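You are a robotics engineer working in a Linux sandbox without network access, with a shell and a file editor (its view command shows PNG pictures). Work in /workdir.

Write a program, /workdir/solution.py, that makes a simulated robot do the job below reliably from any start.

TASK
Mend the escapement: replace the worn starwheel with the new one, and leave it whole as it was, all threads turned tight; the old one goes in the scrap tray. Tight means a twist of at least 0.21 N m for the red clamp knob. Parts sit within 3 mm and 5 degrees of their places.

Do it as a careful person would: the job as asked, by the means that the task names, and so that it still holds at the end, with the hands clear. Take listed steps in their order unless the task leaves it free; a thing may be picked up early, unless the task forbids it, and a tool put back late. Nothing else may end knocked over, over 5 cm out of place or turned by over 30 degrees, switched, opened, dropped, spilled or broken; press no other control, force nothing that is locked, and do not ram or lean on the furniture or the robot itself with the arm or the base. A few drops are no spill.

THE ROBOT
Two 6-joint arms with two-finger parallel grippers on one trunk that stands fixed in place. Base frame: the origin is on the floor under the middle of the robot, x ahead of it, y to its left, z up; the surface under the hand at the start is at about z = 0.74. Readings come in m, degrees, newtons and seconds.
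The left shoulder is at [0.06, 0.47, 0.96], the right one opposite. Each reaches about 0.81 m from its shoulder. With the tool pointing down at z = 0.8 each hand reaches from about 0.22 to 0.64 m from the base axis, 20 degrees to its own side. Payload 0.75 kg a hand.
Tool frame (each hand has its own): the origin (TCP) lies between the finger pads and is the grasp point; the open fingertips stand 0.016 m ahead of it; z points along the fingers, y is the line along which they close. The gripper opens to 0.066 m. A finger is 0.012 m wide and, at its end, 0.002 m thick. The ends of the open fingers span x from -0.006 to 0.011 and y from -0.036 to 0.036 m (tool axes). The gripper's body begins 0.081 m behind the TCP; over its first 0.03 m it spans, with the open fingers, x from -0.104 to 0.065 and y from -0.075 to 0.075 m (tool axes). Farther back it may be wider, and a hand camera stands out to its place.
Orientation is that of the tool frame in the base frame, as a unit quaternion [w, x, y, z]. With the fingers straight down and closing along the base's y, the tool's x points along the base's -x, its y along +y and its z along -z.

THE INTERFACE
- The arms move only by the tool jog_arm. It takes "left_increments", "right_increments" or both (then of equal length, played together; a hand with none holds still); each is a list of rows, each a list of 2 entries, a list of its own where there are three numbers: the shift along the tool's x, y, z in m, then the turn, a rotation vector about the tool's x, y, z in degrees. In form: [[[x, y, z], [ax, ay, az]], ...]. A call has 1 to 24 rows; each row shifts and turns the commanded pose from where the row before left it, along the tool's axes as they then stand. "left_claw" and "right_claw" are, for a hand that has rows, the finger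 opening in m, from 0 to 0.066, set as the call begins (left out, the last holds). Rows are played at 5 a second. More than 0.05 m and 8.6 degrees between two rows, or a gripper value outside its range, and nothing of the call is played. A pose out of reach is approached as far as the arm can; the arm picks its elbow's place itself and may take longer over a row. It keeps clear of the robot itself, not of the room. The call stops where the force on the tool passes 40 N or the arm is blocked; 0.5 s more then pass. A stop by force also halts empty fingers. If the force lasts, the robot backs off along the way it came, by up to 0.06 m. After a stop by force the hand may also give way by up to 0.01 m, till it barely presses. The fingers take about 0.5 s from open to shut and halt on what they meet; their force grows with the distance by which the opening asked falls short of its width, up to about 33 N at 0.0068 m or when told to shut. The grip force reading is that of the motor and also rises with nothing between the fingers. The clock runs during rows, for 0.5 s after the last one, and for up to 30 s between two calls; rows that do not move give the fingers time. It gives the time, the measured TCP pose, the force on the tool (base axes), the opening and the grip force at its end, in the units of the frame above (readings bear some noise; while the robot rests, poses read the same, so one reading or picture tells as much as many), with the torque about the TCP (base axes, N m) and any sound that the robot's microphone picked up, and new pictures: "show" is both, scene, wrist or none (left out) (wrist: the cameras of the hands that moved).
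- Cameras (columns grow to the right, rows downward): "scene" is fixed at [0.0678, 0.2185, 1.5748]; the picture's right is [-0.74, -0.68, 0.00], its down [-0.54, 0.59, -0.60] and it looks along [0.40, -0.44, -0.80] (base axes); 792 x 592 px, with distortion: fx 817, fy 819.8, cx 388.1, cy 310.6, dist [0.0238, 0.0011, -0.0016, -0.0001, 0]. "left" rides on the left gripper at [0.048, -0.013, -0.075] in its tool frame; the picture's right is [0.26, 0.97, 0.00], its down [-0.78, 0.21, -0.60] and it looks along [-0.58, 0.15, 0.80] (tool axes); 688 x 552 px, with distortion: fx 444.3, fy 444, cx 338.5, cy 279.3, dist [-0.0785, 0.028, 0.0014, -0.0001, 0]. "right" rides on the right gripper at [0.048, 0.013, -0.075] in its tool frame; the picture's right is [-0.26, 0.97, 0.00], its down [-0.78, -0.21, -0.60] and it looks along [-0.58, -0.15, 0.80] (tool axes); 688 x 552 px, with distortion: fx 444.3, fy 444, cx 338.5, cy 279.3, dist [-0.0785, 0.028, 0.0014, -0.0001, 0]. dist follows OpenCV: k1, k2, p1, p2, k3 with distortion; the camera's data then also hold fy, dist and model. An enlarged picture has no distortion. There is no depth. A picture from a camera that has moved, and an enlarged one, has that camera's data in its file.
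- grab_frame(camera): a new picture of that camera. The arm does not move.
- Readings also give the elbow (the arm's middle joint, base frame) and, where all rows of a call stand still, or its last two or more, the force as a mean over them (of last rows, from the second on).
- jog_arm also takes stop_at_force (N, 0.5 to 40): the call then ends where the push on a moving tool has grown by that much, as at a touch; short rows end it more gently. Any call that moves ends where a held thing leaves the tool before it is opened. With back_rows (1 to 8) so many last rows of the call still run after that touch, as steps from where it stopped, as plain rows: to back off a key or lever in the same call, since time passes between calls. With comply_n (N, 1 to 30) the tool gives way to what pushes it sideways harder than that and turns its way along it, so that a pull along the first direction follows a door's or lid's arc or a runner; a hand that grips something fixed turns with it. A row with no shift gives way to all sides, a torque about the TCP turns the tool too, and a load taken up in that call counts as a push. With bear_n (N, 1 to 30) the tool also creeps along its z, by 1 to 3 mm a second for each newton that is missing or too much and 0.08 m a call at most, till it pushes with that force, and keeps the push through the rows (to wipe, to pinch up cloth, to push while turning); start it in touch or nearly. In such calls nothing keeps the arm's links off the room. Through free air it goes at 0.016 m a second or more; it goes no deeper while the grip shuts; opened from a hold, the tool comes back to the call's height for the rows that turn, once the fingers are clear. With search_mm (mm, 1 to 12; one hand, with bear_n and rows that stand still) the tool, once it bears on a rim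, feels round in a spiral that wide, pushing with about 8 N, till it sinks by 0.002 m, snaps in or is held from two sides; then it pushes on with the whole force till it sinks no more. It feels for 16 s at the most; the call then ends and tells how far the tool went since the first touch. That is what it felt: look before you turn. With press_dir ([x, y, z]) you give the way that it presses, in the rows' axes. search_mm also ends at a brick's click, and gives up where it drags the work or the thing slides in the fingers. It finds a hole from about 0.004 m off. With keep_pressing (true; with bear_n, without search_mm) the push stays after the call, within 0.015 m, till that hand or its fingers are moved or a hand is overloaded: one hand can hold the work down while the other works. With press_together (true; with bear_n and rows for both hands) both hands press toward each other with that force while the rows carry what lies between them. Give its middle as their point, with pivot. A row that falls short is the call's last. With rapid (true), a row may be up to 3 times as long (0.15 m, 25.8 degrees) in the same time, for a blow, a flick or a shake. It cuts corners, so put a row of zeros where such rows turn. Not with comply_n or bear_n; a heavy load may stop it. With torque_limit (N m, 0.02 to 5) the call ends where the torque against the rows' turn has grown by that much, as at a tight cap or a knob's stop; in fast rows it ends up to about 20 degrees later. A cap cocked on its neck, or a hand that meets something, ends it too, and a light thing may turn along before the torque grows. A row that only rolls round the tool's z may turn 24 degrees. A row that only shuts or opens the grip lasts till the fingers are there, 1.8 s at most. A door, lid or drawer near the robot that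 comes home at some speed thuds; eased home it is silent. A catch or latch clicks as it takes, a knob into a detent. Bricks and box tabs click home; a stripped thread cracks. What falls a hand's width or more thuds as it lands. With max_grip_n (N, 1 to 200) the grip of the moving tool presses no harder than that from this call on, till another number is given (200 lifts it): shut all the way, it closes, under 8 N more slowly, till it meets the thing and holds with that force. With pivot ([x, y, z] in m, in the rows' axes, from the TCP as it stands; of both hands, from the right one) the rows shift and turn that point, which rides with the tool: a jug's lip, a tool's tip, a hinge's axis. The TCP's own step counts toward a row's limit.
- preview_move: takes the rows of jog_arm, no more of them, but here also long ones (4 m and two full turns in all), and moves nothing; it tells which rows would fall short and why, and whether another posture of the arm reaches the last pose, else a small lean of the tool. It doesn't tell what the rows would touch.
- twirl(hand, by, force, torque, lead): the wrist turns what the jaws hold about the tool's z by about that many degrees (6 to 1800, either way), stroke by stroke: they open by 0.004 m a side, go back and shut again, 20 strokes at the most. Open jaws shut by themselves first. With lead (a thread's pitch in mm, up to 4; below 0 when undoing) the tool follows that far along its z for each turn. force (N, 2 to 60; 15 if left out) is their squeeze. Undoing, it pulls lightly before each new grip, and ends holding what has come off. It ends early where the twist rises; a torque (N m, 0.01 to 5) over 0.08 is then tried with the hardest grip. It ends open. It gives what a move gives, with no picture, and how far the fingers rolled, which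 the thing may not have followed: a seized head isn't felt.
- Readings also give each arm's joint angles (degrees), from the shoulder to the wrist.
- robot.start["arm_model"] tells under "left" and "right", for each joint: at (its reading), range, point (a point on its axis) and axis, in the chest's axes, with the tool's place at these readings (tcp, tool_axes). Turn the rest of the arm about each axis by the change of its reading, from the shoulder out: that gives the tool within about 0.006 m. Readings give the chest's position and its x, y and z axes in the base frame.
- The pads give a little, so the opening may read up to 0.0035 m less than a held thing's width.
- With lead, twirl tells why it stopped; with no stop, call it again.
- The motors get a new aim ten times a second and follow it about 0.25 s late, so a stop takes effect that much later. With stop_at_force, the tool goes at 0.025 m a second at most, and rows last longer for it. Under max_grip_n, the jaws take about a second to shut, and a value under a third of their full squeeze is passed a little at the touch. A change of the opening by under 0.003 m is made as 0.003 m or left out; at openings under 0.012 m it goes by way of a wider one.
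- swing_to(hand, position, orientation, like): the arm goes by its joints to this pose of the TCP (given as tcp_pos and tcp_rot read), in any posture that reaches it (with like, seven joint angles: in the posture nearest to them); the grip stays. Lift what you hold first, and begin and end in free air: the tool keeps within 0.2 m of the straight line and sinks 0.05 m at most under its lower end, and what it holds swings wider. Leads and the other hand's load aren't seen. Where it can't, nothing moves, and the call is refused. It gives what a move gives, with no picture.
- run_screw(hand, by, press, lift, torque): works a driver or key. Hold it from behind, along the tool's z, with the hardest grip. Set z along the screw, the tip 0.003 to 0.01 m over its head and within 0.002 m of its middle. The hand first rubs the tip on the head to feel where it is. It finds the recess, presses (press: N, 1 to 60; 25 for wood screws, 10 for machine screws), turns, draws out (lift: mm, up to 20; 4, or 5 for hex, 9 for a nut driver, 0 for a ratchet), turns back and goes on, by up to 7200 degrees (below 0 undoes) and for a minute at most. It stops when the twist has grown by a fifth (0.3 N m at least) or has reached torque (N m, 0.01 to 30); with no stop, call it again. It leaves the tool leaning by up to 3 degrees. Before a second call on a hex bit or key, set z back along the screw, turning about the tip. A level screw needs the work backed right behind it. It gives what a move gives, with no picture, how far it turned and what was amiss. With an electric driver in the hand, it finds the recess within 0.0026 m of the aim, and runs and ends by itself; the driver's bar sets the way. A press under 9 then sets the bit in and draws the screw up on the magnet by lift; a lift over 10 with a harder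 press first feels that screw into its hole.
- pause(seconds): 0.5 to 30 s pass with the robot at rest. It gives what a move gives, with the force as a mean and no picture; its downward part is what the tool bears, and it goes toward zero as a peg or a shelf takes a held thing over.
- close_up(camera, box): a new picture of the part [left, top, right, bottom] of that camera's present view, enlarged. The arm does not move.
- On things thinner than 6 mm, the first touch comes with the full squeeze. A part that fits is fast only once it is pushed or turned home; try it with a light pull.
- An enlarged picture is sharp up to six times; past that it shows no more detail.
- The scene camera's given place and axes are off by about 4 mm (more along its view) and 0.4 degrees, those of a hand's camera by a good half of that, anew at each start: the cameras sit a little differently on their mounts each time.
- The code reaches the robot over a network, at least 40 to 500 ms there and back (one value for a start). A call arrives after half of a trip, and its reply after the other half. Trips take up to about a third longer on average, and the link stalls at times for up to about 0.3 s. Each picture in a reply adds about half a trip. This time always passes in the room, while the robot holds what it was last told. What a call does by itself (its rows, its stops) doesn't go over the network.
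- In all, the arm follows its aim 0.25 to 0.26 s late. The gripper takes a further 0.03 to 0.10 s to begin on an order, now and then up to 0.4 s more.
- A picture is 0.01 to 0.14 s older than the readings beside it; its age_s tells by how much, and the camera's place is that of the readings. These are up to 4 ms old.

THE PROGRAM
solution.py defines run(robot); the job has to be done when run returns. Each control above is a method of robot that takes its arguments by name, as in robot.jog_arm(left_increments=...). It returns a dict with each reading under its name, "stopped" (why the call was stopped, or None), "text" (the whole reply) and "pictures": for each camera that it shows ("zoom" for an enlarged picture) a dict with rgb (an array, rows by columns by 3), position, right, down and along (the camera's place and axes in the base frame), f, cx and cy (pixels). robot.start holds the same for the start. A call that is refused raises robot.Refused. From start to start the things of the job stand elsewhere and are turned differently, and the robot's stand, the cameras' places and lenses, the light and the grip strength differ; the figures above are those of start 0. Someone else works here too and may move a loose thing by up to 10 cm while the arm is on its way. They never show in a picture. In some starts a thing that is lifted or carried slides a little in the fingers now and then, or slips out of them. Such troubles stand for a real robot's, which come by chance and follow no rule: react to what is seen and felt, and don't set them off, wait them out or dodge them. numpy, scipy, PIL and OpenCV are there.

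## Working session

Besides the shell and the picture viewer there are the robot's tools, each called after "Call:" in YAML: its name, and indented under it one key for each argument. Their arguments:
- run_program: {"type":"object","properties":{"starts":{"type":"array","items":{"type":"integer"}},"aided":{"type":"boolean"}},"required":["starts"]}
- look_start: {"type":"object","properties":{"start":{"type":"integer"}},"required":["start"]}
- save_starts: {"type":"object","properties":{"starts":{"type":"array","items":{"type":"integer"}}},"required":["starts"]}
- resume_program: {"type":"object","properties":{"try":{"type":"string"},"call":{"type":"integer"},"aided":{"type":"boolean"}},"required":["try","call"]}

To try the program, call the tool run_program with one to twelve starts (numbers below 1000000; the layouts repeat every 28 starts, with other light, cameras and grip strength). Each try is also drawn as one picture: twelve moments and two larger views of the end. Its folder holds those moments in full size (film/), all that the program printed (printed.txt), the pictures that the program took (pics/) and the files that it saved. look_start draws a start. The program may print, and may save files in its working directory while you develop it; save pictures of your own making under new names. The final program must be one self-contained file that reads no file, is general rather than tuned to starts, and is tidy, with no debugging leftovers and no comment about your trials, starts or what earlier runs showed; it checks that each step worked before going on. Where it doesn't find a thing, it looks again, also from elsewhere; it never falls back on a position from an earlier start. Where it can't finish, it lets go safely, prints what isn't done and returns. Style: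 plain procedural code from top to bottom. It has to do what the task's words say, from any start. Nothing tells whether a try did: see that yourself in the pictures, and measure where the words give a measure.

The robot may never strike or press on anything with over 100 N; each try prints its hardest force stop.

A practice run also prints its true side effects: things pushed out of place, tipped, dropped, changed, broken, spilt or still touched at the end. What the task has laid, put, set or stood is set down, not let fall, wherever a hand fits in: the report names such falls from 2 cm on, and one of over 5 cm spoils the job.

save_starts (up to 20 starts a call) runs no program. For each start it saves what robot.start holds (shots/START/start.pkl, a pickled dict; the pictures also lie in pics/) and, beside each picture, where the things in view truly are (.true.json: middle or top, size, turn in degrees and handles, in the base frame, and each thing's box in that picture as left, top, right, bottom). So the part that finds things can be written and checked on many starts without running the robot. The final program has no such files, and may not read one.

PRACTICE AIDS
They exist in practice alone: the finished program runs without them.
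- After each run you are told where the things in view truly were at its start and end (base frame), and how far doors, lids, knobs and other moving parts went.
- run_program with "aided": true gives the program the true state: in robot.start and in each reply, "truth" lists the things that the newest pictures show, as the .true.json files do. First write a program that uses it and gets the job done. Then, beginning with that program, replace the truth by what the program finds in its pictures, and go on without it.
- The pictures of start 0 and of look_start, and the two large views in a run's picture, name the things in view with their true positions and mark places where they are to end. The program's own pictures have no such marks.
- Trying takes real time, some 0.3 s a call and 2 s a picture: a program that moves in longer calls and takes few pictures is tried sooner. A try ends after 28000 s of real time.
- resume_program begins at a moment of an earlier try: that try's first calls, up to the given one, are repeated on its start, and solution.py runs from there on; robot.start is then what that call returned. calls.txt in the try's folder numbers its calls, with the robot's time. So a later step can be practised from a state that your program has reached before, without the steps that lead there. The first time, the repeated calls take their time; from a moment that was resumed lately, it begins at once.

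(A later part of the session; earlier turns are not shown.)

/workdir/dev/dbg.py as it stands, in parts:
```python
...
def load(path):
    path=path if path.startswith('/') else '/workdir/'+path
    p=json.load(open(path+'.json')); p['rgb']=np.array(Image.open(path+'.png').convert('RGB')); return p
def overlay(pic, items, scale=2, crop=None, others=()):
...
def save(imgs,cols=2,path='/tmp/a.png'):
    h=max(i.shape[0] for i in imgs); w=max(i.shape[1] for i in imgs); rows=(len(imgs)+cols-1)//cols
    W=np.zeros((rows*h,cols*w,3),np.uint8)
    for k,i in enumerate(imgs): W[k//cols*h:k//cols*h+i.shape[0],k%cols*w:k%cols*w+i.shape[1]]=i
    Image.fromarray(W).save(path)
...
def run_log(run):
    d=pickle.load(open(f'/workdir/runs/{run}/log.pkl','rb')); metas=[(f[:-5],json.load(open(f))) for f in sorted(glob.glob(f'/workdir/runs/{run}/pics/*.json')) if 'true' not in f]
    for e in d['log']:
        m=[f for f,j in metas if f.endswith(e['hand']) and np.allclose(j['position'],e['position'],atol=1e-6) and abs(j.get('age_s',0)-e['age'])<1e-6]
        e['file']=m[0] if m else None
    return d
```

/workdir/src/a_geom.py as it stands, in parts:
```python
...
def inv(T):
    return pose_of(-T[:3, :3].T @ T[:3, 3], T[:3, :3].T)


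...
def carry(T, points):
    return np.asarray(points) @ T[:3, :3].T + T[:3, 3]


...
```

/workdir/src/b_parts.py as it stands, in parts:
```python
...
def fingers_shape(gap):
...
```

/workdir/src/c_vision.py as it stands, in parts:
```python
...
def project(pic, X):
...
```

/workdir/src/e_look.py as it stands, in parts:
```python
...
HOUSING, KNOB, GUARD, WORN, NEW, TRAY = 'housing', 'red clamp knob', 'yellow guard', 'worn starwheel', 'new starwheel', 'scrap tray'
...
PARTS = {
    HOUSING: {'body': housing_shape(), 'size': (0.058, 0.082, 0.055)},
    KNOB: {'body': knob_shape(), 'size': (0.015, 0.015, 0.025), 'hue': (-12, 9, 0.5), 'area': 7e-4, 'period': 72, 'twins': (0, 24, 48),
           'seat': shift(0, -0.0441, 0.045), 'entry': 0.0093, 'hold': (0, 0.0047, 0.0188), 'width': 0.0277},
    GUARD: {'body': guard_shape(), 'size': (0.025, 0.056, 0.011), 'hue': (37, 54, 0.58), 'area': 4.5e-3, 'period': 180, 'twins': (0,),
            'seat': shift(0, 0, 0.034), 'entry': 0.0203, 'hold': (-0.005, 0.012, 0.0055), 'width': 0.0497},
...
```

```bash
cd /workdir && cat src/g_hands.py src/h_task.py src/dev_hooks.py dev/build.py dev/dbg.py dev/all.py; cat /tmp/exp1.py
```

```text
# ---------------------------------------------------------------- handling


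def part_pose(arm):
    return tool(arm) @ arm['hold']


def go(job, arm, goal):
    """Up, across and down: over everything on the way, and no higher than that needs."""
    here = tool(arm)
    if np.linalg.norm((goal - here)[:2, 3]) > 0.015 or abs(way_to(here, goal)[5]) > 20 * DEG:
        path = np.linspace(here[:3, 3], goal[:3, 3], 20)
        width, hang = (PARTS[arm['load']]['size'][1] + 0.02, here[2, 3] - part_pose(arm)[2, 3]) if arm['load'] else (0.07, 0.03)
        tops = [T[2, 3] + PARTS[name]['size'][2] for name, T in job['at'].items() if gap_to(job, name, path).min() < width]
        height = max([TABLE + 0.025, *tops]) + hang + 0.014
        for via in (here, goal):
            if via[2, 3] < height - 0.003:
                travel(arm, raised(via, height - via[2, 3]))
            elif via is goal and here[2, 3] > goal[2, 3] + 0.05:
                travel(arm, raised(via, 0.03))
    travel(arm, goal)


def travel(arm, goal):
    if not move(arm, goal):
        raise RuntimeError(f"the {arm['hand']} hand met something on its way")


def grasp_pose(name, W, yaw, lean):
    x, z, height = PARTS[name]['hold']
    return hand_pose(carry(W, [0, 0, height]), yaw, lean) @ shift(-x, 0, -z)


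def strain(arm, T):
    """How awkward a pose is for an arm; infinite where it, or the air above it, is out of reach."""
    twist = abs((yaw_of(T @ DOWN) - bearing(arm, T[:3, 3]) + 180) % 360 - 180)
    far = max(stretch(arm, T), stretch(arm, raised(T, 0.035)))
    return np.inf if far > REACH or twist > 150 else twist / 30 + max(0, far - 0.57) * 150


def plan(job, name, goals, arms=None):
    """The easiest hand, grasp and goal for taking a part from where it is to one of these places."""
    W, part, options = job['at'][name], PARTS[name], []
    for arm in arms or job['arms']:
        yaws = yaw_of(W) + np.array([90, -90]) if name == GUARD else bearing(arm, W[:3, 3]) + np.arange(-60, 61, 15)
        for yaw, lean in [(yaw, lean) for yaw in yaws for lean in ((0, 5, 10, 15) if name in (WORN, NEW) else (0,))]:
            T = grasp_pose(name, W, yaw, lean)
            if strain(arm, T) < np.inf:
                options += [(strain(arm, T) + strain(arm, goal @ inv(W) @ T) + lean / 4, arm, yaw, lean, goal) for goal in goals]
    best = min(options, key=lambda option: option[0], default=(np.inf,))
    return best[1:] if best[0] < np.inf else None


def holding(arm, name):
    return abs(arm['gap'] - PARTS[name]['width'] + 0.001) < 0.003


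def take_hold(job, arm, name, yaw, lean):
    """Come down on a part in steps, looking at each. False if it is not where it was, or the fingers miss it."""
    call_in(job, arm)
    first = job['at'][name]
    opening = min(OPEN, PARTS[name]['width'] + 0.016)

    def goal():
        turned = (yaw_of(job['at'][name]) - yaw_of(first) + 90) % 180 - 90 if name == GUARD else 0
        return grasp_pose(name, job['at'][name], yaw + turned, lean)
    go(job, arm, raised(goal(), 0.06))
    grip(arm, opening, show='wrist')
    calibrate(arm)
    for height in (0.035, 0.022, 0):
        seen = sight_housing(job, arm)
        if not sight(job, arm, name) and not (seen and name in job['seated']):
            return False
        if np.linalg.norm((job['at'][name] - first)[:2, 3]) > 0.03:
            return False
        if not settle(arm, raised(goal(), height), 2 * MM if height else 1 * MM):
            note('   not settled')  # DEV
    sight_housing(job, arm)  # DEV
    sight(job, arm, name)  # DEV
    note('   grasp miss', way_to(tool(arm), goal())[:3] / MM, way_to(tool(arm), goal())[3:] / DEG)  # DEV
    grip(arm, 0)
    say(arm, '   gripped')  # DEV
    arm['hold'] = inv(tool(arm)) @ job['at'][name]
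    arm['hold'][1, 3] = 0
    return holding(arm, name)


def relax(arm):
    """Stop pushing: order each joint to where it is."""
    play(arm, [forward(arm, arm['q'] + arm['band'][:, 0])[0]])


def lift(job, arm, name, by):
    arm['load'], start = name, tool(arm)
    del job['at'][name]
    job['seated'].discard(name)
    for height in (0.4 * by, by):
        move(arm, raised(start, height), pace=0.006, free=False)
        say(arm, '   lifted')  # DEV
    return sight_load(job, arm)


def lower(arm, goal, most=0.012):
    """Down past a pose until something bears the load; gives how far above the pose that was."""
    for past in np.arange(0.004, most + MM, 0.004):
        move(arm, raised(goal, -past), pace=0.006, free=False)
        above = tool(arm)[2, 3] - goal[2, 3]
        note('      lower', past, way_to(tool(arm), goal)[:3] / MM, arm['reply'][arm['hand'] + '_force'])  # DEV
        if above + past > 0.003:
            break
    relax(arm)
    return above


def let_go(job, arm):
    name, W = arm['load'], part_pose(arm)
    grip(arm, min(OPEN, PARTS[name]['width'] + 0.014))
    arm['load'] = None
    job['at'][name] = level(W, W[2, 3])
    move(arm, raised(tool(arm), 0.035), pace=0.012)


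def set_down(job, arm, W):
    name = arm['load']
    go(job, arm, raised(W @ inv(arm['hold']), 0.025))
    sight_housing(job, arm)
    sight_load(job, arm)
    settle(arm, raised(W @ inv(arm['hold']), 0.010), 3 * MM)
    above = lower(arm, W @ inv(arm['hold']), 0.016)
    note('   set down', name, above / MM)  # DEV
    let_go(job, arm)
    job['at'][name][2, 3] = W[2, 3]
    return sight(job, arm, name)


def roll_of(arm):
    return arm['q'][5] * forward(arm, arm['q'])[1][5, 5] / DEG


def roll(arm, to, **options):
    """Turn the last joint alone, counter-clockwise from above as the angle grows."""
    by = to - roll_of(arm)
    return play(arm, [arm['aim'] @ turn('z', -by * k / 2) for k in (1, 2)], **options)


def aim_for(arm, W):
    """The tool's pose that brings the held part to W. The knob is turned by the wrist, so there the hand stays plumb."""
    T = W @ inv(arm['hold'])
    if arm['load'] == KNOB:
        T = hand_pose(T[:3, 3], yaw_of(T @ DOWN))
        T = shift(*(W - T @ arm['hold'])[:3, 3]) @ T
    return T


def off_seat(arm, seat):
    """How far the held part's holes are beside their pegs, and how high it is above its seat."""
    miss = to_twist(inv(seat) @ part_pose(arm))
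    lever = {KNOB: 0, GUARD: 0.044}.get(arm['load'], 0.006)
    return np.hypot(abs(miss[0]) + lever * abs(miss[5]), miss[1]), miss[2]


def look_at_both(job, arm):
    return sight_housing(job, arm) & sight_load(job, arm)


def insert(job, arm, seat):
    entry = PARTS[arm['load']]['entry']
    go(job, arm, aim_for(arm, raised(seat, entry + 0.014)))
    look_at_both(job, arm)
    for attempt in range(5):
        for _ in range(4):
            settle(arm, aim_for(arm, raised(seat, entry + 0.004)), 0.7 * MM)
            look_at_both(job, arm)
            note('   hover', np.array(off_seat(arm, seat)) / MM, tw(inv(seat) @ part_pose(arm)))  # DEV
            if off_seat(arm, seat)[0] < 0.7 * MM:
                break
        for height in np.arange(entry + 0.001, -0.007, -0.003):
            move(arm, aim_for(arm, raised(seat, height)), pace=0.003, free=False, wiggle=1)
            above = off_seat(arm, seat)[1]
            note('      down', height / MM, tw(inv(seat) @ part_pose(arm)), arm['reply'][arm['hand'] + '_force'])  # DEV
            if above - height > 0.0045:
                break
        relax(arm)
        look_at_both(job, arm)
        note('   stopped', tw(inv(seat) @ part_pose(arm)))  # DEV
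        if off_seat(arm, seat)[1] < (entry - 0.0015 if arm['load'] == KNOB else 0.002):
            return True
    return False

# ---------------------------------------------------------------- the job


def unscrew(job, arm):
    for stroke in range(14):
        roll(arm, 160)
        say(arm, 'stroke')  # DEV
        sight_housing(job, arm)  # DEV
        start = tool(arm)
        move(arm, raised(start, 0.008), pace=0.004, free=False)
        say(arm, '  pulled')  # DEV
        note('   rise', (tool(arm) - start)[:3, 3] / MM)  # DEV
        if tool(arm)[2, 3] - start[2, 3] > 0.005:
            return
        relax(arm)
        grip(arm, 0.042)
        roll(arm, -160)
        sight_housing(job, arm)
        sight(job, arm, KNOB)
        settle(arm, grasp_pose(KNOB, job['at'][KNOB], yaw_of(tool(arm) @ DOWN), 0), 1 * MM)
        grip(arm, 0)
        say(arm, '  gripped')  # DEV


def first_plan(job, name, spots):
    for W in spots[:200]:
        found = plan(job, name, [W])
        if found:
            return found


def run(robot):
    job = {'robot': robot, 'arms': [make_arm(robot, hand) for hand in ('left', 'right')], 'at': {}, 'seated': {KNOB, GUARD, WORN},
           'scene': stated_pose(robot.start['pictures']['scene']), 'table': np.zeros(GRID.shape[:2], bool)}
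    begin(job)  # DEV
    pic = find_housing(job)
    for name in (NEW, TRAY):
        if not (pic and spot_in(job, name, pic, job['scene'], None)):
            find(job, name)
    check(job, 'found')
    arm, yaw, lean, W = first_plan(job, KNOB, free_spots(job, KNOB))
    note(arm['hand'], yaw, lean, tw(W))
    note(take_hold(job, arm, KNOB, yaw, lean))
    check(job, 'knob held')
    unscrew(job, arm)
    note(lift(job, arm, KNOB, 0.016))
    check(job, 'knob off')
    W = W @ turn('z', yaw_of(part_pose(arm)) - roll_of(arm))
    note(set_down(job, arm, W))
    check(job, 'knob down')
    arm, yaw, lean, W = first_plan(job, GUARD, free_spots(job, GUARD))
    note(arm['hand'], yaw, lean, tw(W))
    note(take_hold(job, arm, GUARD, yaw, lean))
    note(lift(job, arm, GUARD, 0.035))
    note(set_down(job, arm, W))
    check(job, 'guard down')
    arm, yaw, lean, W = plan(job, WORN, [raised(job['at'][TRAY], 0.004) @ turn('z', a) for a in range(0, 360, 15)])
    note(arm['hand'], yaw, lean, tw(W))
    note(take_hold(job, arm, WORN, yaw, lean))
    note(lift(job, arm, WORN, 0.035))
    note(set_down(job, arm, W))
    check(job, 'worn down')
    E = job['at'][HOUSING][:3, 3]
    for yaw, lean, up in ((0, 0, 0.09), (60, 25, 0.07), (120, 0, 0.07), (0, 35, 0.06), (-50, 0, 0.075)):
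        go(job, arm, hand_pose(E + (0, 0, up), yaw, lean))
        sight_housing(job, arm)
        zoom(job, arm, E + (0, 0, 0.035), 170)
    finish(job)

import pickle
np.set_printoptions(precision=2, suppress=True, linewidth=200, legacy='1.25')
LOG, CALLS, COUNT = [], [], [0]
def note(*a): print(*[round(float(x), 3) if isinstance(x, float) else x for x in a])
def remark(arm):
    r = arm['reply']; h = arm['hand']
    CALLS.append({'hand': h, 'time': r['time'], 'q': arm['q'].copy(), 'aim': arm.get('dev_aim'), 'force': r[h + '_force'], 'torque': r[h + '_wrist_torque'], 'gap': arm['gap'], 'load': arm['load'], 'stopped': r['stopped']})
    extra = [l for l in r['text'].split('\n') if l and not l.startswith(('left', 'right', 'chest', 'time', 'picture', 'Picture'))]
    if extra or r['stopped']: print('   !!', r['time'], h, r['stopped'], extra)
def tw(T):
    v = to_twist(T); return np.round(np.r_[v[:3] * 1000, np.degrees(v[3:])], 2)
def say(arm, tag):
    r = arm['reply']; h = arm['hand']
    print(tag, 't', r['time'], 'tool', tool(arm)[:3, 3] * 1000, 'J', r[h + '_joint angles'], 'F', r[h + '_force'], r[h + '_wrist_torque'], 'gap', r[h + '_finger_gap'], r[h + '_grip_force'])
def log(arm, name, seen, change, good):
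    print('   see', arm['reply']['time'], name, change, round(seen['share'], 2), seen['count'], '' if good else 'BAD')
    LOG.append({'hand': arm['hand'], 'time': arm['reply']['time'], 'name': name, 'seen': seen, 'q': arm['q'].copy(), 'gap': arm['gap'], 'mount': arm['mount'].copy(), 'good': good,
                'position': list(arm['pic']['position']), 'age': arm['pic']['age_s'], 'load': arm['load'], 'hold': arm.get('hold'), 'at': dict(JOB['at']), 'camera': camera(arm)})
class Counted:
    def __init__(self, robot): self.robot, self.start, self.Refused = robot, robot.start, robot.Refused
    def __getattr__(self, name):
        def call(**k):
            COUNT[0] += 1
            return getattr(self.robot, name)(**k)
        return call
def begin(job):
    global JOB
    JOB = job
    job['robot'] = Counted(job['robot'])
    for arm in job['arms']: arm['robot'] = job['robot']
def state_of(job):
    s = {k: v for k, v in job.items() if k not in ('robot', 'arms')}
    s['arms'] = [{k: v for k, v in a.items() if k not in ('robot', 'pic', 'reply')} for a in job['arms']]
    return s
def check(job, tag):
    print('=====', tag, 'call', COUNT[0], {n: np.r_[T[:3, 3] * 1000, yaw_of(T)].round(1).tolist() for n, T in job['at'].items()})
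    pickle.dump(state_of(job), open(f'state_{COUNT[0]}.pkl', 'wb'))
    finish(job)
def finish(job):
    pickle.dump({'log': LOG, 'calls': CALLS, 'state': state_of(job)}, open('log.pkl', 'wb'))
def zoom(job, arm, P, half):
    pic = picture(arm); u, v = project(pic, carry(inv(camera(arm)), [P]))[0]
    u = int(np.clip(u, half * 1.25, 688 - half * 1.25)); v = int(np.clip(v, half, 552 - half))
    job['robot'].close_up(camera=arm['hand'], box=[int(u - half * 1.25), v - half, int(u + half * 1.25), v + half])
import sys, glob
# build.py [final] [task file]
final = 'final' in sys.argv
task = [a for a in sys.argv[1:] if a.endswith('.py')]
files = sorted(f for f in glob.glob('/workdir/src/[a-z]_*.py'))
text = ''.join(open(f).read() for f in files)
if final:
    text = ''.join(l for l in text.splitlines(True) if not l.rstrip().endswith('# DEV'))
else:
    text += open('/workdir/src/dev_hooks.py').read() + ''.join('\n' + open(t).read() for t in task)
state = [a for a in sys.argv[1:] if a.endswith('.pkl')]
if state:
    import base64, zlib
    text += f'''
import base64, zlib
def restore(robot):
    job = pickle.loads(zlib.decompress(base64.b64decode({base64.b64encode(zlib.compress(open(state[0], "rb").read()))!r})))
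    job['robot'] = robot; begin(job); COUNT[0] = {int(state[0].split('_')[-1][:-4])}
    for arm in job['arms']:
        if arm['hand'] + '_tcp_pos' in robot.start: take_reading(arm, robot.start)
        else: take_reading(arm, job['robot'].pause(seconds=0.5))
    return job
'''
open('/workdir/solution.py', 'w').write(text)
compile(text, 'solution.py', 'exec')
print(len(text.splitlines()), 'lines')
import json, pickle
from PIL import Image
def load(path):
    path=path if path.startswith('/') else '/workdir/'+path
    p=json.load(open(path+'.json')); p['rgb']=np.array(Image.open(path+'.png').convert('RGB')); return p
def overlay(pic, items, scale=2, crop=None, others=()):
    img=cv2.resize(pic['rgb'],None,fx=scale,fy=scale,interpolation=cv2.INTER_CUBIC)
    for body,T in items:
        oth=[(b,t,0.0) for b,t in items if b is not body]+list(others)
        k,uv,n,tone,sure=seen_edges(pic,body,T,oth,True)
        if not len(k): continue
        off,st=find_steps(pic,uv,n,tone,2)
        for (u,v),o,s in zip(uv,off,st):
            c=(0,255,0) if abs(o)<1 and s>5 else (255,0,255)
            cv2.circle(img,(int(round(((u+.5)*scale-.5)*16)),int(round(((v+.5)*scale-.5)*16))),16,c,-1,cv2.LINE_AA,4)
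    if crop: img=img[int(crop[1]*scale):int(crop[3]*scale),int(crop[0]*scale):int(crop[2]*scale)]
    return img
def save(imgs,cols=2,path='/tmp/a.png'):
    h=max(i.shape[0] for i in imgs); w=max(i.shape[1] for i in imgs); rows=(len(imgs)+cols-1)//cols
    W=np.zeros((rows*h,cols*w,3),np.uint8)
    for k,i in enumerate(imgs): W[k//cols*h:k//cols*h+i.shape[0],k%cols*w:k%cols*w+i.shape[1]]=i
    Image.fromarray(W).save(path)
def tw(T):
    v=to_twist(T); return np.round(np.r_[v[:3]*1000,np.degrees(v[3:])],2)
np.set_printoptions(precision=2,suppress=True,linewidth=200)
import glob
def run_log(run):
    d=pickle.load(open(f'/workdir/runs/{run}/log.pkl','rb')); metas=[(f[:-5],json.load(open(f))) for f in sorted(glob.glob(f'/workdir/runs/{run}/pics/*.json')) if 'true' not in f]
    for e in d['log']:
        m=[f for f,j in metas if f.endswith(e['hand']) and np.allclose(j['position'],e['position'],atol=1e-6) and abs(j.get('age_s',0)-e['age'])<1e-6]
        e['file']=m[0] if m else None
    return d
import glob as _g
for _f in sorted(_g.glob('/workdir/src/[a-z]_*.py')): exec(compile(open(_f).read(),_f,'exec'))
exec(open('/workdir/src/dev_hooks.py').read()); exec(open('/workdir/dev/dbg.py').read())
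def run(robot):
    job = restore(robot)
    def seats(name, step): return [job['at'][HOUSING] @ PARTS[name]['seat'] @ turn('z', a) for a in range(0, 360, step)]
    for name, step in ((NEW, 90), (GUARD, 360), (KNOB, 15)):
        arm, yaw, lean, W = plan(job, name, seats(name, step))
        note(arm['hand'], yaw, lean, tw(W))
        note(take_hold(job, arm, name, yaw, lean))
        note(lift(job, arm, name, 0.012))
        check(job, name + ' held')
        if not insert(job, arm, W): return
        check(job, name + ' in')
        if name != KNOB:
            let_go(job, arm); job['seated'].add(name); job['at'][name] = W
            sight_housing(job, arm); sight(job, arm, name)
    finish(job)
```

View /workdir/start0/pics/000_scene.png

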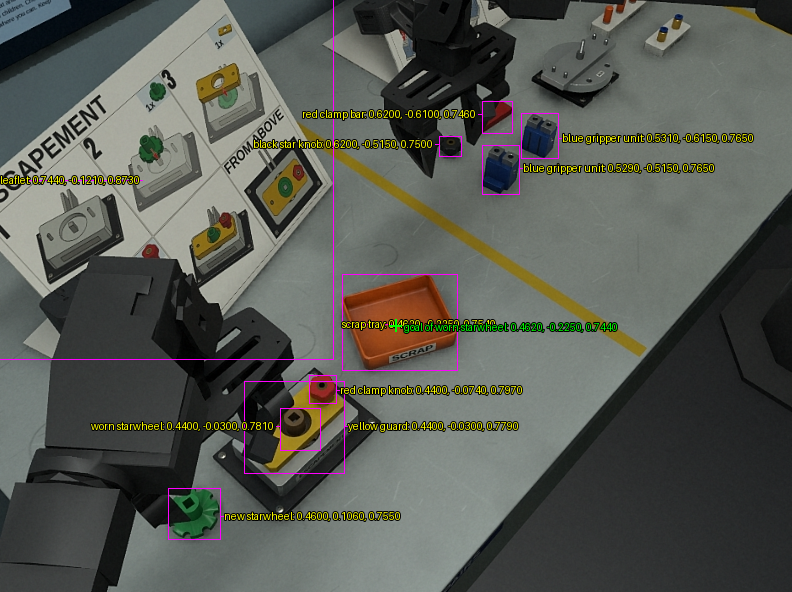

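```bash
cd /workdir && ls runs/009_start0 runs/009_start0/pics | head -100 && cat runs/009_start0/printed.txt | cut -c1-220 | tail -90; tail -30 runs/009_start0/calls.txt | cut -c1-200
```

```text
runs/009_start0:
calls.txt
film
film.png
log.pkl
pics
printed.txt
solution.py
state_159.pkl
state_181.pkl
state_199.pkl

runs/009_start0/pics:
178_right.json
178_right.png
182_left.json
182_left.png
184_left.json
184_left.png
187_left.json
187_left.png
189_left.json
189_left.png
193_left.json
193_left.png
198_left.json
198_left.png
203_left.json
203_left.png
207_left.json
207_left.png
218_left.json
218_left.png
221_left.json
221_left.png
226_right.json
226_right.png
229_right.json
229_right.png
231_right.json
231_right.png
233_right.json
233_right.png
237_right.json
237_right.png
left -57.558 15 [442.39 -36.09 766.     0.     0.    90.18]
   mount left  [ 1.61  2.04 -0.27  0.01 -0.09  0.01] 0.884 114
   see 255.2 housing [-4.6   8.72 -5.43  2.04 -0.05 -0.62] 0.97 139 
   see 255.2 new starwheel [-0.64 -2.16 -1.    0.25  0.37 -0.15] 0.72 116 
      miss [-0.75 -0.38  2.45] [-0.17  0.31  0.6 ]
   see 258.6 housing [ 0.53 -0.    0.23  0.05  0.04 -0.01] 0.99 108 
   see 258.6 new starwheel [-0.1   0.2  -0.15  0.1  -0.1   0.2 ] 0.66 126 
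      miss [0.38 0.24 1.1 ] [ 0.08 -0.24 -0.56]
   see 261.8 housing [-0.03 -0.06 -0.3   0.02 -0.01 -0.05] 0.98 94 
   see 261.8 new starwheel [ 0.09  0.24  0.01  0.05 -0.13  0.09] 0.62 110 
      miss [ 0.25 -0.37  0.25] [0.   0.05 0.07]
   see 265.0 housing [ 0.25 -0.27  0.27 -0.05 -0.02 -0.  ] 1.0 87 
   see 265.0 new starwheel [ 0.41  0.34  0.38  0.01 -0.13 -0.16] 0.59 93 
   grasp miss [ 0.32 -0.3   0.85] [0.02 0.02 0.06]
   gripped t 266.9 tool [462.19 101.21 765.36] J [41.0, 44.1, 0.0, 81.7, 5.2, 41.2, -21.2] F [1.0, -1.5, 4.0] [0.19, 0.16, -0.04] gap 0.0209 32.9
True
   lifted t 268.0 tool [460.73 102.93 767.01] J [41.0, 43.8, 0.0, 81.7, 4.8, 42.0, -20.7] F [0.9, -1.8, -2.9] [-0.11, -0.09, 0.04] gap 0.0209 32.5
   lifted t 269.2 tool [461.04 101.38 775.26] J [41.1, 43.0, 0.0, 81.5, 5.1, 42.8, -20.8] F [-0.4, -0.5, -2.8] [-0.04, -0.1, 0.0] gap 0.0209 33.2
   see 270.2 held new starwheel [-0.18 -0.04  0.19 -0.06 -0.14  0.01] 0.54 74 
True
===== new starwheel held call 159 {'housing': [442.4, -36.1, 740.0, 0.2], 'scrap tray': [466.6, -235.5, 740.0, 60.6], 'red clamp knob': [332.2, -36.2, 740.0, 72.6], 'yellow guard': [322.6, -138.3, 740.0, 0.6], 'worn star
   see 275.9 housing [-2.74  1.44 -0.69 -0.04  0.08 -0.02] 0.95 103 
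   see 275.9 held new starwheel [ 0.    0.08 -0.06  0.24 -0.14 -0.22] 0.47 63 
      miss [ 0.63 -0.2   3.73] [-0.03 -0.19  0.15]
      miss [-1.44 -0.06 -2.12] [-0.2   0.16 -0.14]
      miss [-0.65  0.12 -0.74] [-0.09  0.09  0.12]
      miss [ 0.13  0.52 -0.07] [ 0.12 -0.15 -0.05]
   see 284.6 housing [-0.23  0.3  -0.12  0.03  0.03  0.05] 0.86 107 
   see 284.6 held new starwheel [ 0.    0.03 -0.01  0.12 -0.03 -0.01] 0.51 70 
   hover [ 0.95 20.49] [-0.95  0.02 20.49  0.22  0.14 -0.02]
      miss [ 0.55 -0.42  1.15] [-0.13 -0.18 -0.15]
      miss [ 0.44 -0.13  0.74] [-0.04 -0.02  0.15]
   see 289.8 housing [ 0.31 -0.1   0.33 -0.01 -0.04  0.  ] 0.88 109 
   see 289.8 held new starwheel [-0.01  0.02  0.04 -0.02  0.11 -0.11] 0.52 69 
   hover [ 0.65 19.47] [ 0.11  0.63 19.47  0.02  0.07 -0.25]
      down 17.0 [-0.24 -0.28 14.36  0.   -0.04  0.07] [-2.6, 3.4, -0.1]
      down 14.0 [-0.02 -0.36 14.85  0.03 -0.08  0.09] [1.3, -1.0, -1.6]
      down 11.0 [ 0.33  0.71  9.85 -0.05 -0.09  0.06] [-1.6, 2.3, 1.9]
      down 8.0 [-0.18 -0.03  7.16  0.15 -0.11  0.01] [-4.2, 5.2, 1.1]
      down 5.0 [ 0.43  0.6   2.68 -0.   -0.01  0.02] [5.2, -8.3, -3.1]
      down 2.0 [-0.26  0.06  0.58 -0.06 -0.01 -0.18] [-3.3, 4.5, 1.6]
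      down -1.0 [-0.09 -0.15 -0.01 -0.08  0.08  0.04] [0.2, -0.3, 11.4]
      down -4.0 [-0.12 -0.27 -0.03  0.08 -0.17 -0.04] [-2.6, 4.7, 12.5]
   see 307.5 housing [-0.13  0.28  0.11  0.03  0.05  0.  ] 0.86 102 
   see 307.5 held new starwheel [-0.23 -0.35 -0.21 -0.28  0.08 -0.17] 0.5 69 
   stopped [-0.43 -0.43 -0.25 -0.26 -0.02 -0.13]
===== new starwheel in call 181 {'housing': [442.4, -36.1, 740.0, 0.2], 'scrap tray': [466.6, -235.5, 740.0, 60.6], 'red clamp knob': [332.2, -36.2, 740.0, 72.6], 'yellow guard': [322.6, -138.3, 740.0, 0.6], 'worn starwh
   see 312.4 housing [ 0.07 -0.38 -0.3  -0.06 -0.01 -0.04] 0.88 165 
   see 312.4 new starwheel [ 0.46  0.01  0.67 -0.02 -0.03 -0.2 ] 0.56 52 
right 90.603 0 [442.39 -36.09 774.     0.     0.     0.18]
   mount right  [-2.96  1.14  2.71  0.12 -0.06 -0.16] 0.924 134
   see 323.1 housing [-0.2   1.89 -0.56  0.39 -0.23 -0.04] 0.97 214 
   see 323.1 yellow guard [ 0.23 -0.17  2.24 -0.52  0.33 -0.22] 1.0 186 
      miss [-0.57  0.72  0.71] [ 0.25 -0.16  0.55]
   see 326.3 housing [ 0.64 -0.03 -0.2   0.07 -0.01 -0.03] 0.99 158 
   see 326.3 yellow guard [-0.3  -0.31  0.47 -0.05  0.08 -0.01] 1.0 177 
      miss [-0.62 -0.73 -0.99] [-0.18  0.05  0.14]
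   see 329.5 housing [ 0.4   0.46  0.11  0.08 -0.    0.01] 0.99 136 
   see 329.5 yellow guard [-0.26 -0.44  0.43 -0.03  0.07 -0.01] 1.0 176 
      miss [-0.6  -0.05  0.04] [ 0.04  0.14 -0.49]
   see 332.7 housing [ 0.21  0.03  0.18  0.02 -0.02 -0.02] 1.0 74 
   see 332.7 yellow guard [-0.07 -0.34  0.04  0.03  0.1   0.01] 0.98 175 
   grasp miss [-0.48 -0.23  0.39] [ 0.1   0.16 -0.5 ]
   gripped t 334.5 tool [ 324.01 -144.31  756.9 ] J [52.0, 34.2, 0.0, 102.3, -0.9, 43.8, -39.8] F [-1.6, -1.7, 2.0] [0.23, -0.06, 0.0] gap 0.0495 32.8
True
   lifted t 335.6 tool [ 325.48 -144.03  764.86] J [52.0, 33.1, 0.0, 102.3, -1.3, 44.5, -39.8] F [1.6, 2.4, -3.7] [0.09, -0.06, -0.01] gap 0.0495 32.8
   lifted t 336.6 tool [ 324.76 -144.21  771.03] J [52.0, 32.4, 0.0, 102.2, -1.2, 45.7, -39.9] F [0.2, -0.2, -5.3] [0.05, -0.11, 0.03] gap 0.0495 33.3
   see 337.7 held yellow guard [ 0.   -0.1   0.03  0.01  0.21 -0.  ] 0.98 161 
True
===== yellow guard held call 199 {'housing': [442.4, -36.1, 740.0, 0.2], 'scrap tray': [466.6, -235.5, 740.0, 60.6], 'red clamp knob': [332.2, -36.2, 740.0, 72.6], 'worn starwheel': [466.4, -234.9, 744.0, -14.1], 'new st
   !! 339.8 right stopped in row 2 (right hand): the held thing left the tool; the commanded pose is now the measured one ['stopped in row 2 (right hand): the held thing left the tool; the commanded pose is now the measu
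Traceback (most recent call last):
  File "solution.py", line 1056, in run
    if not insert(job, arm, W): return
           ~~~~~~^^^^^^^^^^^^^
  File "solution.py", line 911, in insert
    go(job, arm, aim_for(arm, raised(seat, entry + 0.014)))
    ~~^^^^^^^^^^^^^^^^^^^^^^^^^^^^^^^^^^^^^^^^^^^^^^^^^^^^^
  File "solution.py", line 761, in go
    travel(arm, raised(via, height - via[2, 3]))
    ~~~~~~^^^^^^^^^^^^^^^^^^^^^^^^^^^^^^^^^^^^^^
  File "solution.py", line 769, in travel
    raise RuntimeError(f"the {arm['hand']} hand met something on its way")
RuntimeError: the right hand met something on its way
171 289.8 s jog_arm
172 292.1 s jog_arm
173 293.9 s jog_arm
174 296.0 s jog_arm
175 297.9 s jog_arm
176 299.7 s jog_arm
177 301.6 s jog_arm
178 303.4 s jog_arm
179 305.4 s jog_arm
180 306.5 s jog_arm
181 307.5 s jog_arm
182 310.0 s jog_arm
183 311.4 s jog_arm
184 312.4 s jog_arm
185 313.8 s jog_arm
186 317.7 s jog_arm
187 320.3 s jog_arm
188 321.4 s jog_arm
189 323.1 s jog_arm
190 325.3 s jog_arm
191 326.3 s jog_arm
192 328.4 s jog_arm
193 329.5 s jog_arm
194 331.6 s jog_arm
195 332.7 s jog_arm
196 334.5 s jog_arm
197 335.6 s jog_arm
198 336.6 s jog_arm
199 337.7 s jog_arm
200 339.8 s jog_arm
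```

```bash
cd /workdir && cat > /tmp/t5.py <<'E'
exec(open('/workdir/dev/all.py').read())
d=run_log('009_start0'); d6=run_log('006_start0')
imgs=[]
def show(e,name):
    pic=load(e['file']); T=e['seen']['pose']; body=PARTS[name]['body']
    oth=[(fingers_shape(e['gap']),inv(e['mount']),1e-3)]
    u,v=project(pic,carry(T,[[0,0,.012]]))[0]
    r=140; u=np.clip(u,r,688-r); v=np.clip(v,r,552-r)
    im=overlay(pic,[(body,T)],2,(u-r,v-r,u+r,v+r),oth); imgs.append(im); print(e['file'],e['name'],e['seen']['share'])
L=[e for e in d['log'] if 'new' in e['name']]
for i in (0,3,5): show(L[i],NEW)
L=[e for e in d6['log'] if 'worn' in e['name']]
print([(e['name'],round(e['seen']['share'],2)) for e in L])
for i in (0,len(L)-3,len(L)-1): show(L[i],WORN)
save(imgs,3)
E
python /tmp/t5.py; cat dev/ba.py; cat /tmp/t4.py
```

```text
/workdir/runs/009_start0/pics/182_left new starwheel 0.7241379310344828
/workdir/runs/009_start0/pics/189_left new starwheel 0.5925925925925926
/workdir/runs/009_start0/pics/198_left held new starwheel 0.47058823529411764
[('worn starwheel', 0.56), ('worn starwheel', 0.53), ('worn starwheel', 0.51), ('worn starwheel', 0.48), ('held worn starwheel', 0.51), ('held worn starwheel', 0.43), ('worn starwheel', 0.5), ('worn starwheel', 0.11)]
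/workdir/runs/006_start0/pics/154_right worn starwheel 0.5643564356435643
/workdir/runs/006_start0/pics/170_right held worn starwheel 0.42857142857142855
/workdir/runs/006_start0/pics/177_right worn starwheel 0.11428571428571428
def bundle(build, P, free, views, poses, priors, reaches=(8,5,3,2,2), sig=None, verbose=True):
    """views: list of dict(pic, key, arg, others, pre, post): body pose = pre @ poses[key] @ post. priors[key]=(T0,sigma)."""
    keys=list(poses); nP=len(free)
    P0=dict(P)
    for reach in reaches:
        cache={}
        def bodies(arg):
            if arg not in cache:
                cache[arg]=[build(P,arg)]+[build({**P,f:P[f]+1e-4},arg) for f in free]
            return cache[arg]
        data=[]
        for v in views:
            B=bodies(v.get('arg')); T=poses[v['key']]@v.get('post',np.eye(4))
            oth=v['others']() if callable(v.get('others')) else v.get('others',())
            k,uv,n,tone,sure=seen_edges(v['pic'],B[0],T,oth,reach<=3)
            if len(k)<5: continue
            off,st=find_steps(v['pic'],uv,n,tone,reach*v.get('zoom',1))
            Q=carry(v.get('post',np.eye(4)),B[0]['edges'][k,:3]); X=carry(poses[v['key']],Q)
            gc=np.c_[n,-(n*X[:,:2]).sum(1)/X[:,2]]*v['pic']['f']/X[:,2:]
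            g=gc@poses[v['key']][:3,:3]
            A=np.c_[g,np.cross(Q,g)]
            D=np.array([((gc@T[:3,:3])*(b['edges'][k,:3]-B[0]['edges'][k,:3])).sum(1)/1e-4 if len(b['edges'])==len(B[0]['edges']) else np.zeros(len(k)) for b in B[1:]]).T.reshape(len(k),nP)
            z=v.get('zoom',1)
            data.append((keys.index(v['key']),A/z,D/z,off/z,st))
        x=np.zeros(nP+6*len(keys))
        for cut in (1.5,1,.7,.5):
            H=np.zeros((len(x),)*2); b=np.zeros(len(x)); R=[]
            for i,A,D,off,st in data:
                idx=np.r_[np.arange(nP),nP+6*i+np.arange(6)]; Jm=np.c_[D,A]; r=off-Jm@x[idx]
                w=np.minimum(st/15,1)*(1-np.minimum(np.abs(r)/(cut*reach+.5),1)**2)**2/max(1,reach/2)**2
                H[np.ix_(idx,idx)]+=Jm.T@(Jm*w[:,None]); b[idx]+=Jm.T@(w*off); R.append(r[st>5])
            for j,f in enumerate(free):
                s=(sig or {}).get(f,2.0); H[j,j]+=1/s**2; b[j]-=(P[f]-P0[f])/s**2
            for i,kk in enumerate(keys):
                T0,s=priors[kk]; idx=nP+6*i+np.arange(6); H[idx,idx]+=1/np.array(s)**2; b[idx]-=to_twist(inv(T0)@poses[kk])/np.array(s)**2
            x=np.linalg.solve(H,b)
        for j,f in enumerate(free): P[f]+=x[j]
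        for i,kk in enumerate(keys): poses[kk]=poses[kk]@from_twist(x[nP+6*i:][:6])
        R=np.concatenate(R)
    sd=np.sqrt(np.diag(np.linalg.inv(H)))[:nP]
    if verbose: print('inl',np.mean(np.abs(R)<1).round(2),'rms',R[np.abs(R)<1].std().round(2),{f:f'{P[f]:.2f}~{s:.2f}' for f,s in zip(free,sd)})
    return P,poses
exec(open('/workdir/dev/all.py').read()); exec(open('/workdir/dev/ba.py').read())
d=run_log('006_start0')
def peg(r,top,ch,y,z0=34):
    o=circle(r,0,y,16); return rim(circle(r-ch,0,y,12),top,1,PLAIN,2,ALWAYS,1)+uprights(o,z0,o,top-ch,PLAIN,1.5)+rim(o,z0,-1,PLAIN,2)
def build(P,arg):
    plate, block = box(P['pa'],P['pb']), box(P['ha'],P['hb'],P['hc'])
    E = prism(plate, 0, P['ph'], DARK, 3) + rim(block, 34, 1, PLAIN, 3, ALWAYS) + uprights(block, P['ph'], block, 34, PLAIN, 3)+rim(block,P['ph'],-1,PLAIN,3)
    E += rim(circle(P['pr'], n=60)[::-1], 34, 1, PLAIN, 3)
    S = [solid(plate, 0, P['ph']), solid(block, P['ph'], 34)]
    for side in (-1, 1):
        rail = box((P['rx']-40)/2, P['rw'], 0, (P['rx']+40)/2, P['ry'] * side)
        E += rim(rail, P['rz'], 1, PLAIN, 3); S.append(solid(rail, 18, P['rz']))
        for sy in (-1,1): E+=rim(circle(P['sr'],side*P['sa'],sy*P['sb'],16),P['sh'],1,LIGHT,2,ALWAYS,5)
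    E+=peg(P['nr'],P['nt'],P['nc'],P['ny'])+peg(P['tr'],P['tt'],P['tc'],-P['ty'])
    S+=[solid(circle(P['nr'],0,P['ny'],8),34,P['nt']-P['nc']),solid(circle(P['tr'],0,-P['ty'],8),34,P['tt']-P['tc'])]
    sq=box(P['qa'],P['qa']); E+=rim(sq,P['qt'],1,PLAIN,1.3,ALWAYS)+uprights(sq,34,sq,P['qt'],PLAIN,1.5); S.append(solid(sq,26,P['qt']))
    b=shape(E,S)
    if arg:
        slab=box(25,56,P['gc']); G=prism(slab,0,11,YELLOW,2.5)+rim(circle(P['gr'])[::-1],11,1,YELLOW,3,ALWAYS)+rim(circle(P['gs'],0,44,16)[::-1],11,1,YELLOW,2,ALWAYS)
        b=joined(b,placed(shape(G,[solid(slab,0,11)]),shift(0,0,.034)))
    return b
P=dict(pa=55.7,pb=81.2,ph=4.5,ha=40,hb=62.15,hc=3.9,pr=29,rx=85,rw=2.35,ry=6.55,rz=33.2,sr=3.5,sa=47.5,sb=73,sh=6.5,nr=3,nt=46,nc=1.2,ny=44,tr=3,tt=56,tc=.6,ty=44,qa=4,qt=43,gc=4.9,gr=18.1,gs=3.5)
views=[];poses={};pri={}
for e in d['log']:
    if e['name']!=HOUSING or e['seen']['count']<60 or not e['file']: continue
    if 30<e['time']<158 and e['time']>45: continue
    pic=load(e['file']); key=e['file']; poses[key]=e['seen']['pose']; pri[key]=(poses[key],[.003]*3+[.03]*3)
    g=GUARD in e['at'] and e['at'][GUARD][2,3]>0.76
    C=e['at'][HOUSING]@inv(poses[key])
    oth=[(PARTS[n]['body'],inv(C)@(T if n!=WORN or T[2,3]<.76 else e['at'][HOUSING]@PARTS[n]['seat']),.5*MM) for n,T in e['at'].items() if n!=HOUSING and not (n==GUARD and g)]+[(fingers_shape(e['gap']),inv(e['mount']),.001)]
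    if e['load']: oth.append((PARTS[e['load']]['body'],inv(e['mount'])@e['hold'],.002))
    views.append(dict(pic=pic,key=key,arg=g,others=oth))
print(len(views))
for it in range(2): P,poses=bundle(build,P,list(P),views,poses,pri,reaches=(8,5,3,2,2) if it==0 else (3,2,2))
pickle.dump((P,poses),open('/tmp/P6.pkl','wb'))
save([overlay(v['pic'],[(build(P,v['arg']),poses[v['key']])],1.35,others=v['others']) for v in views[-5:]+views[1:2]],2)
```

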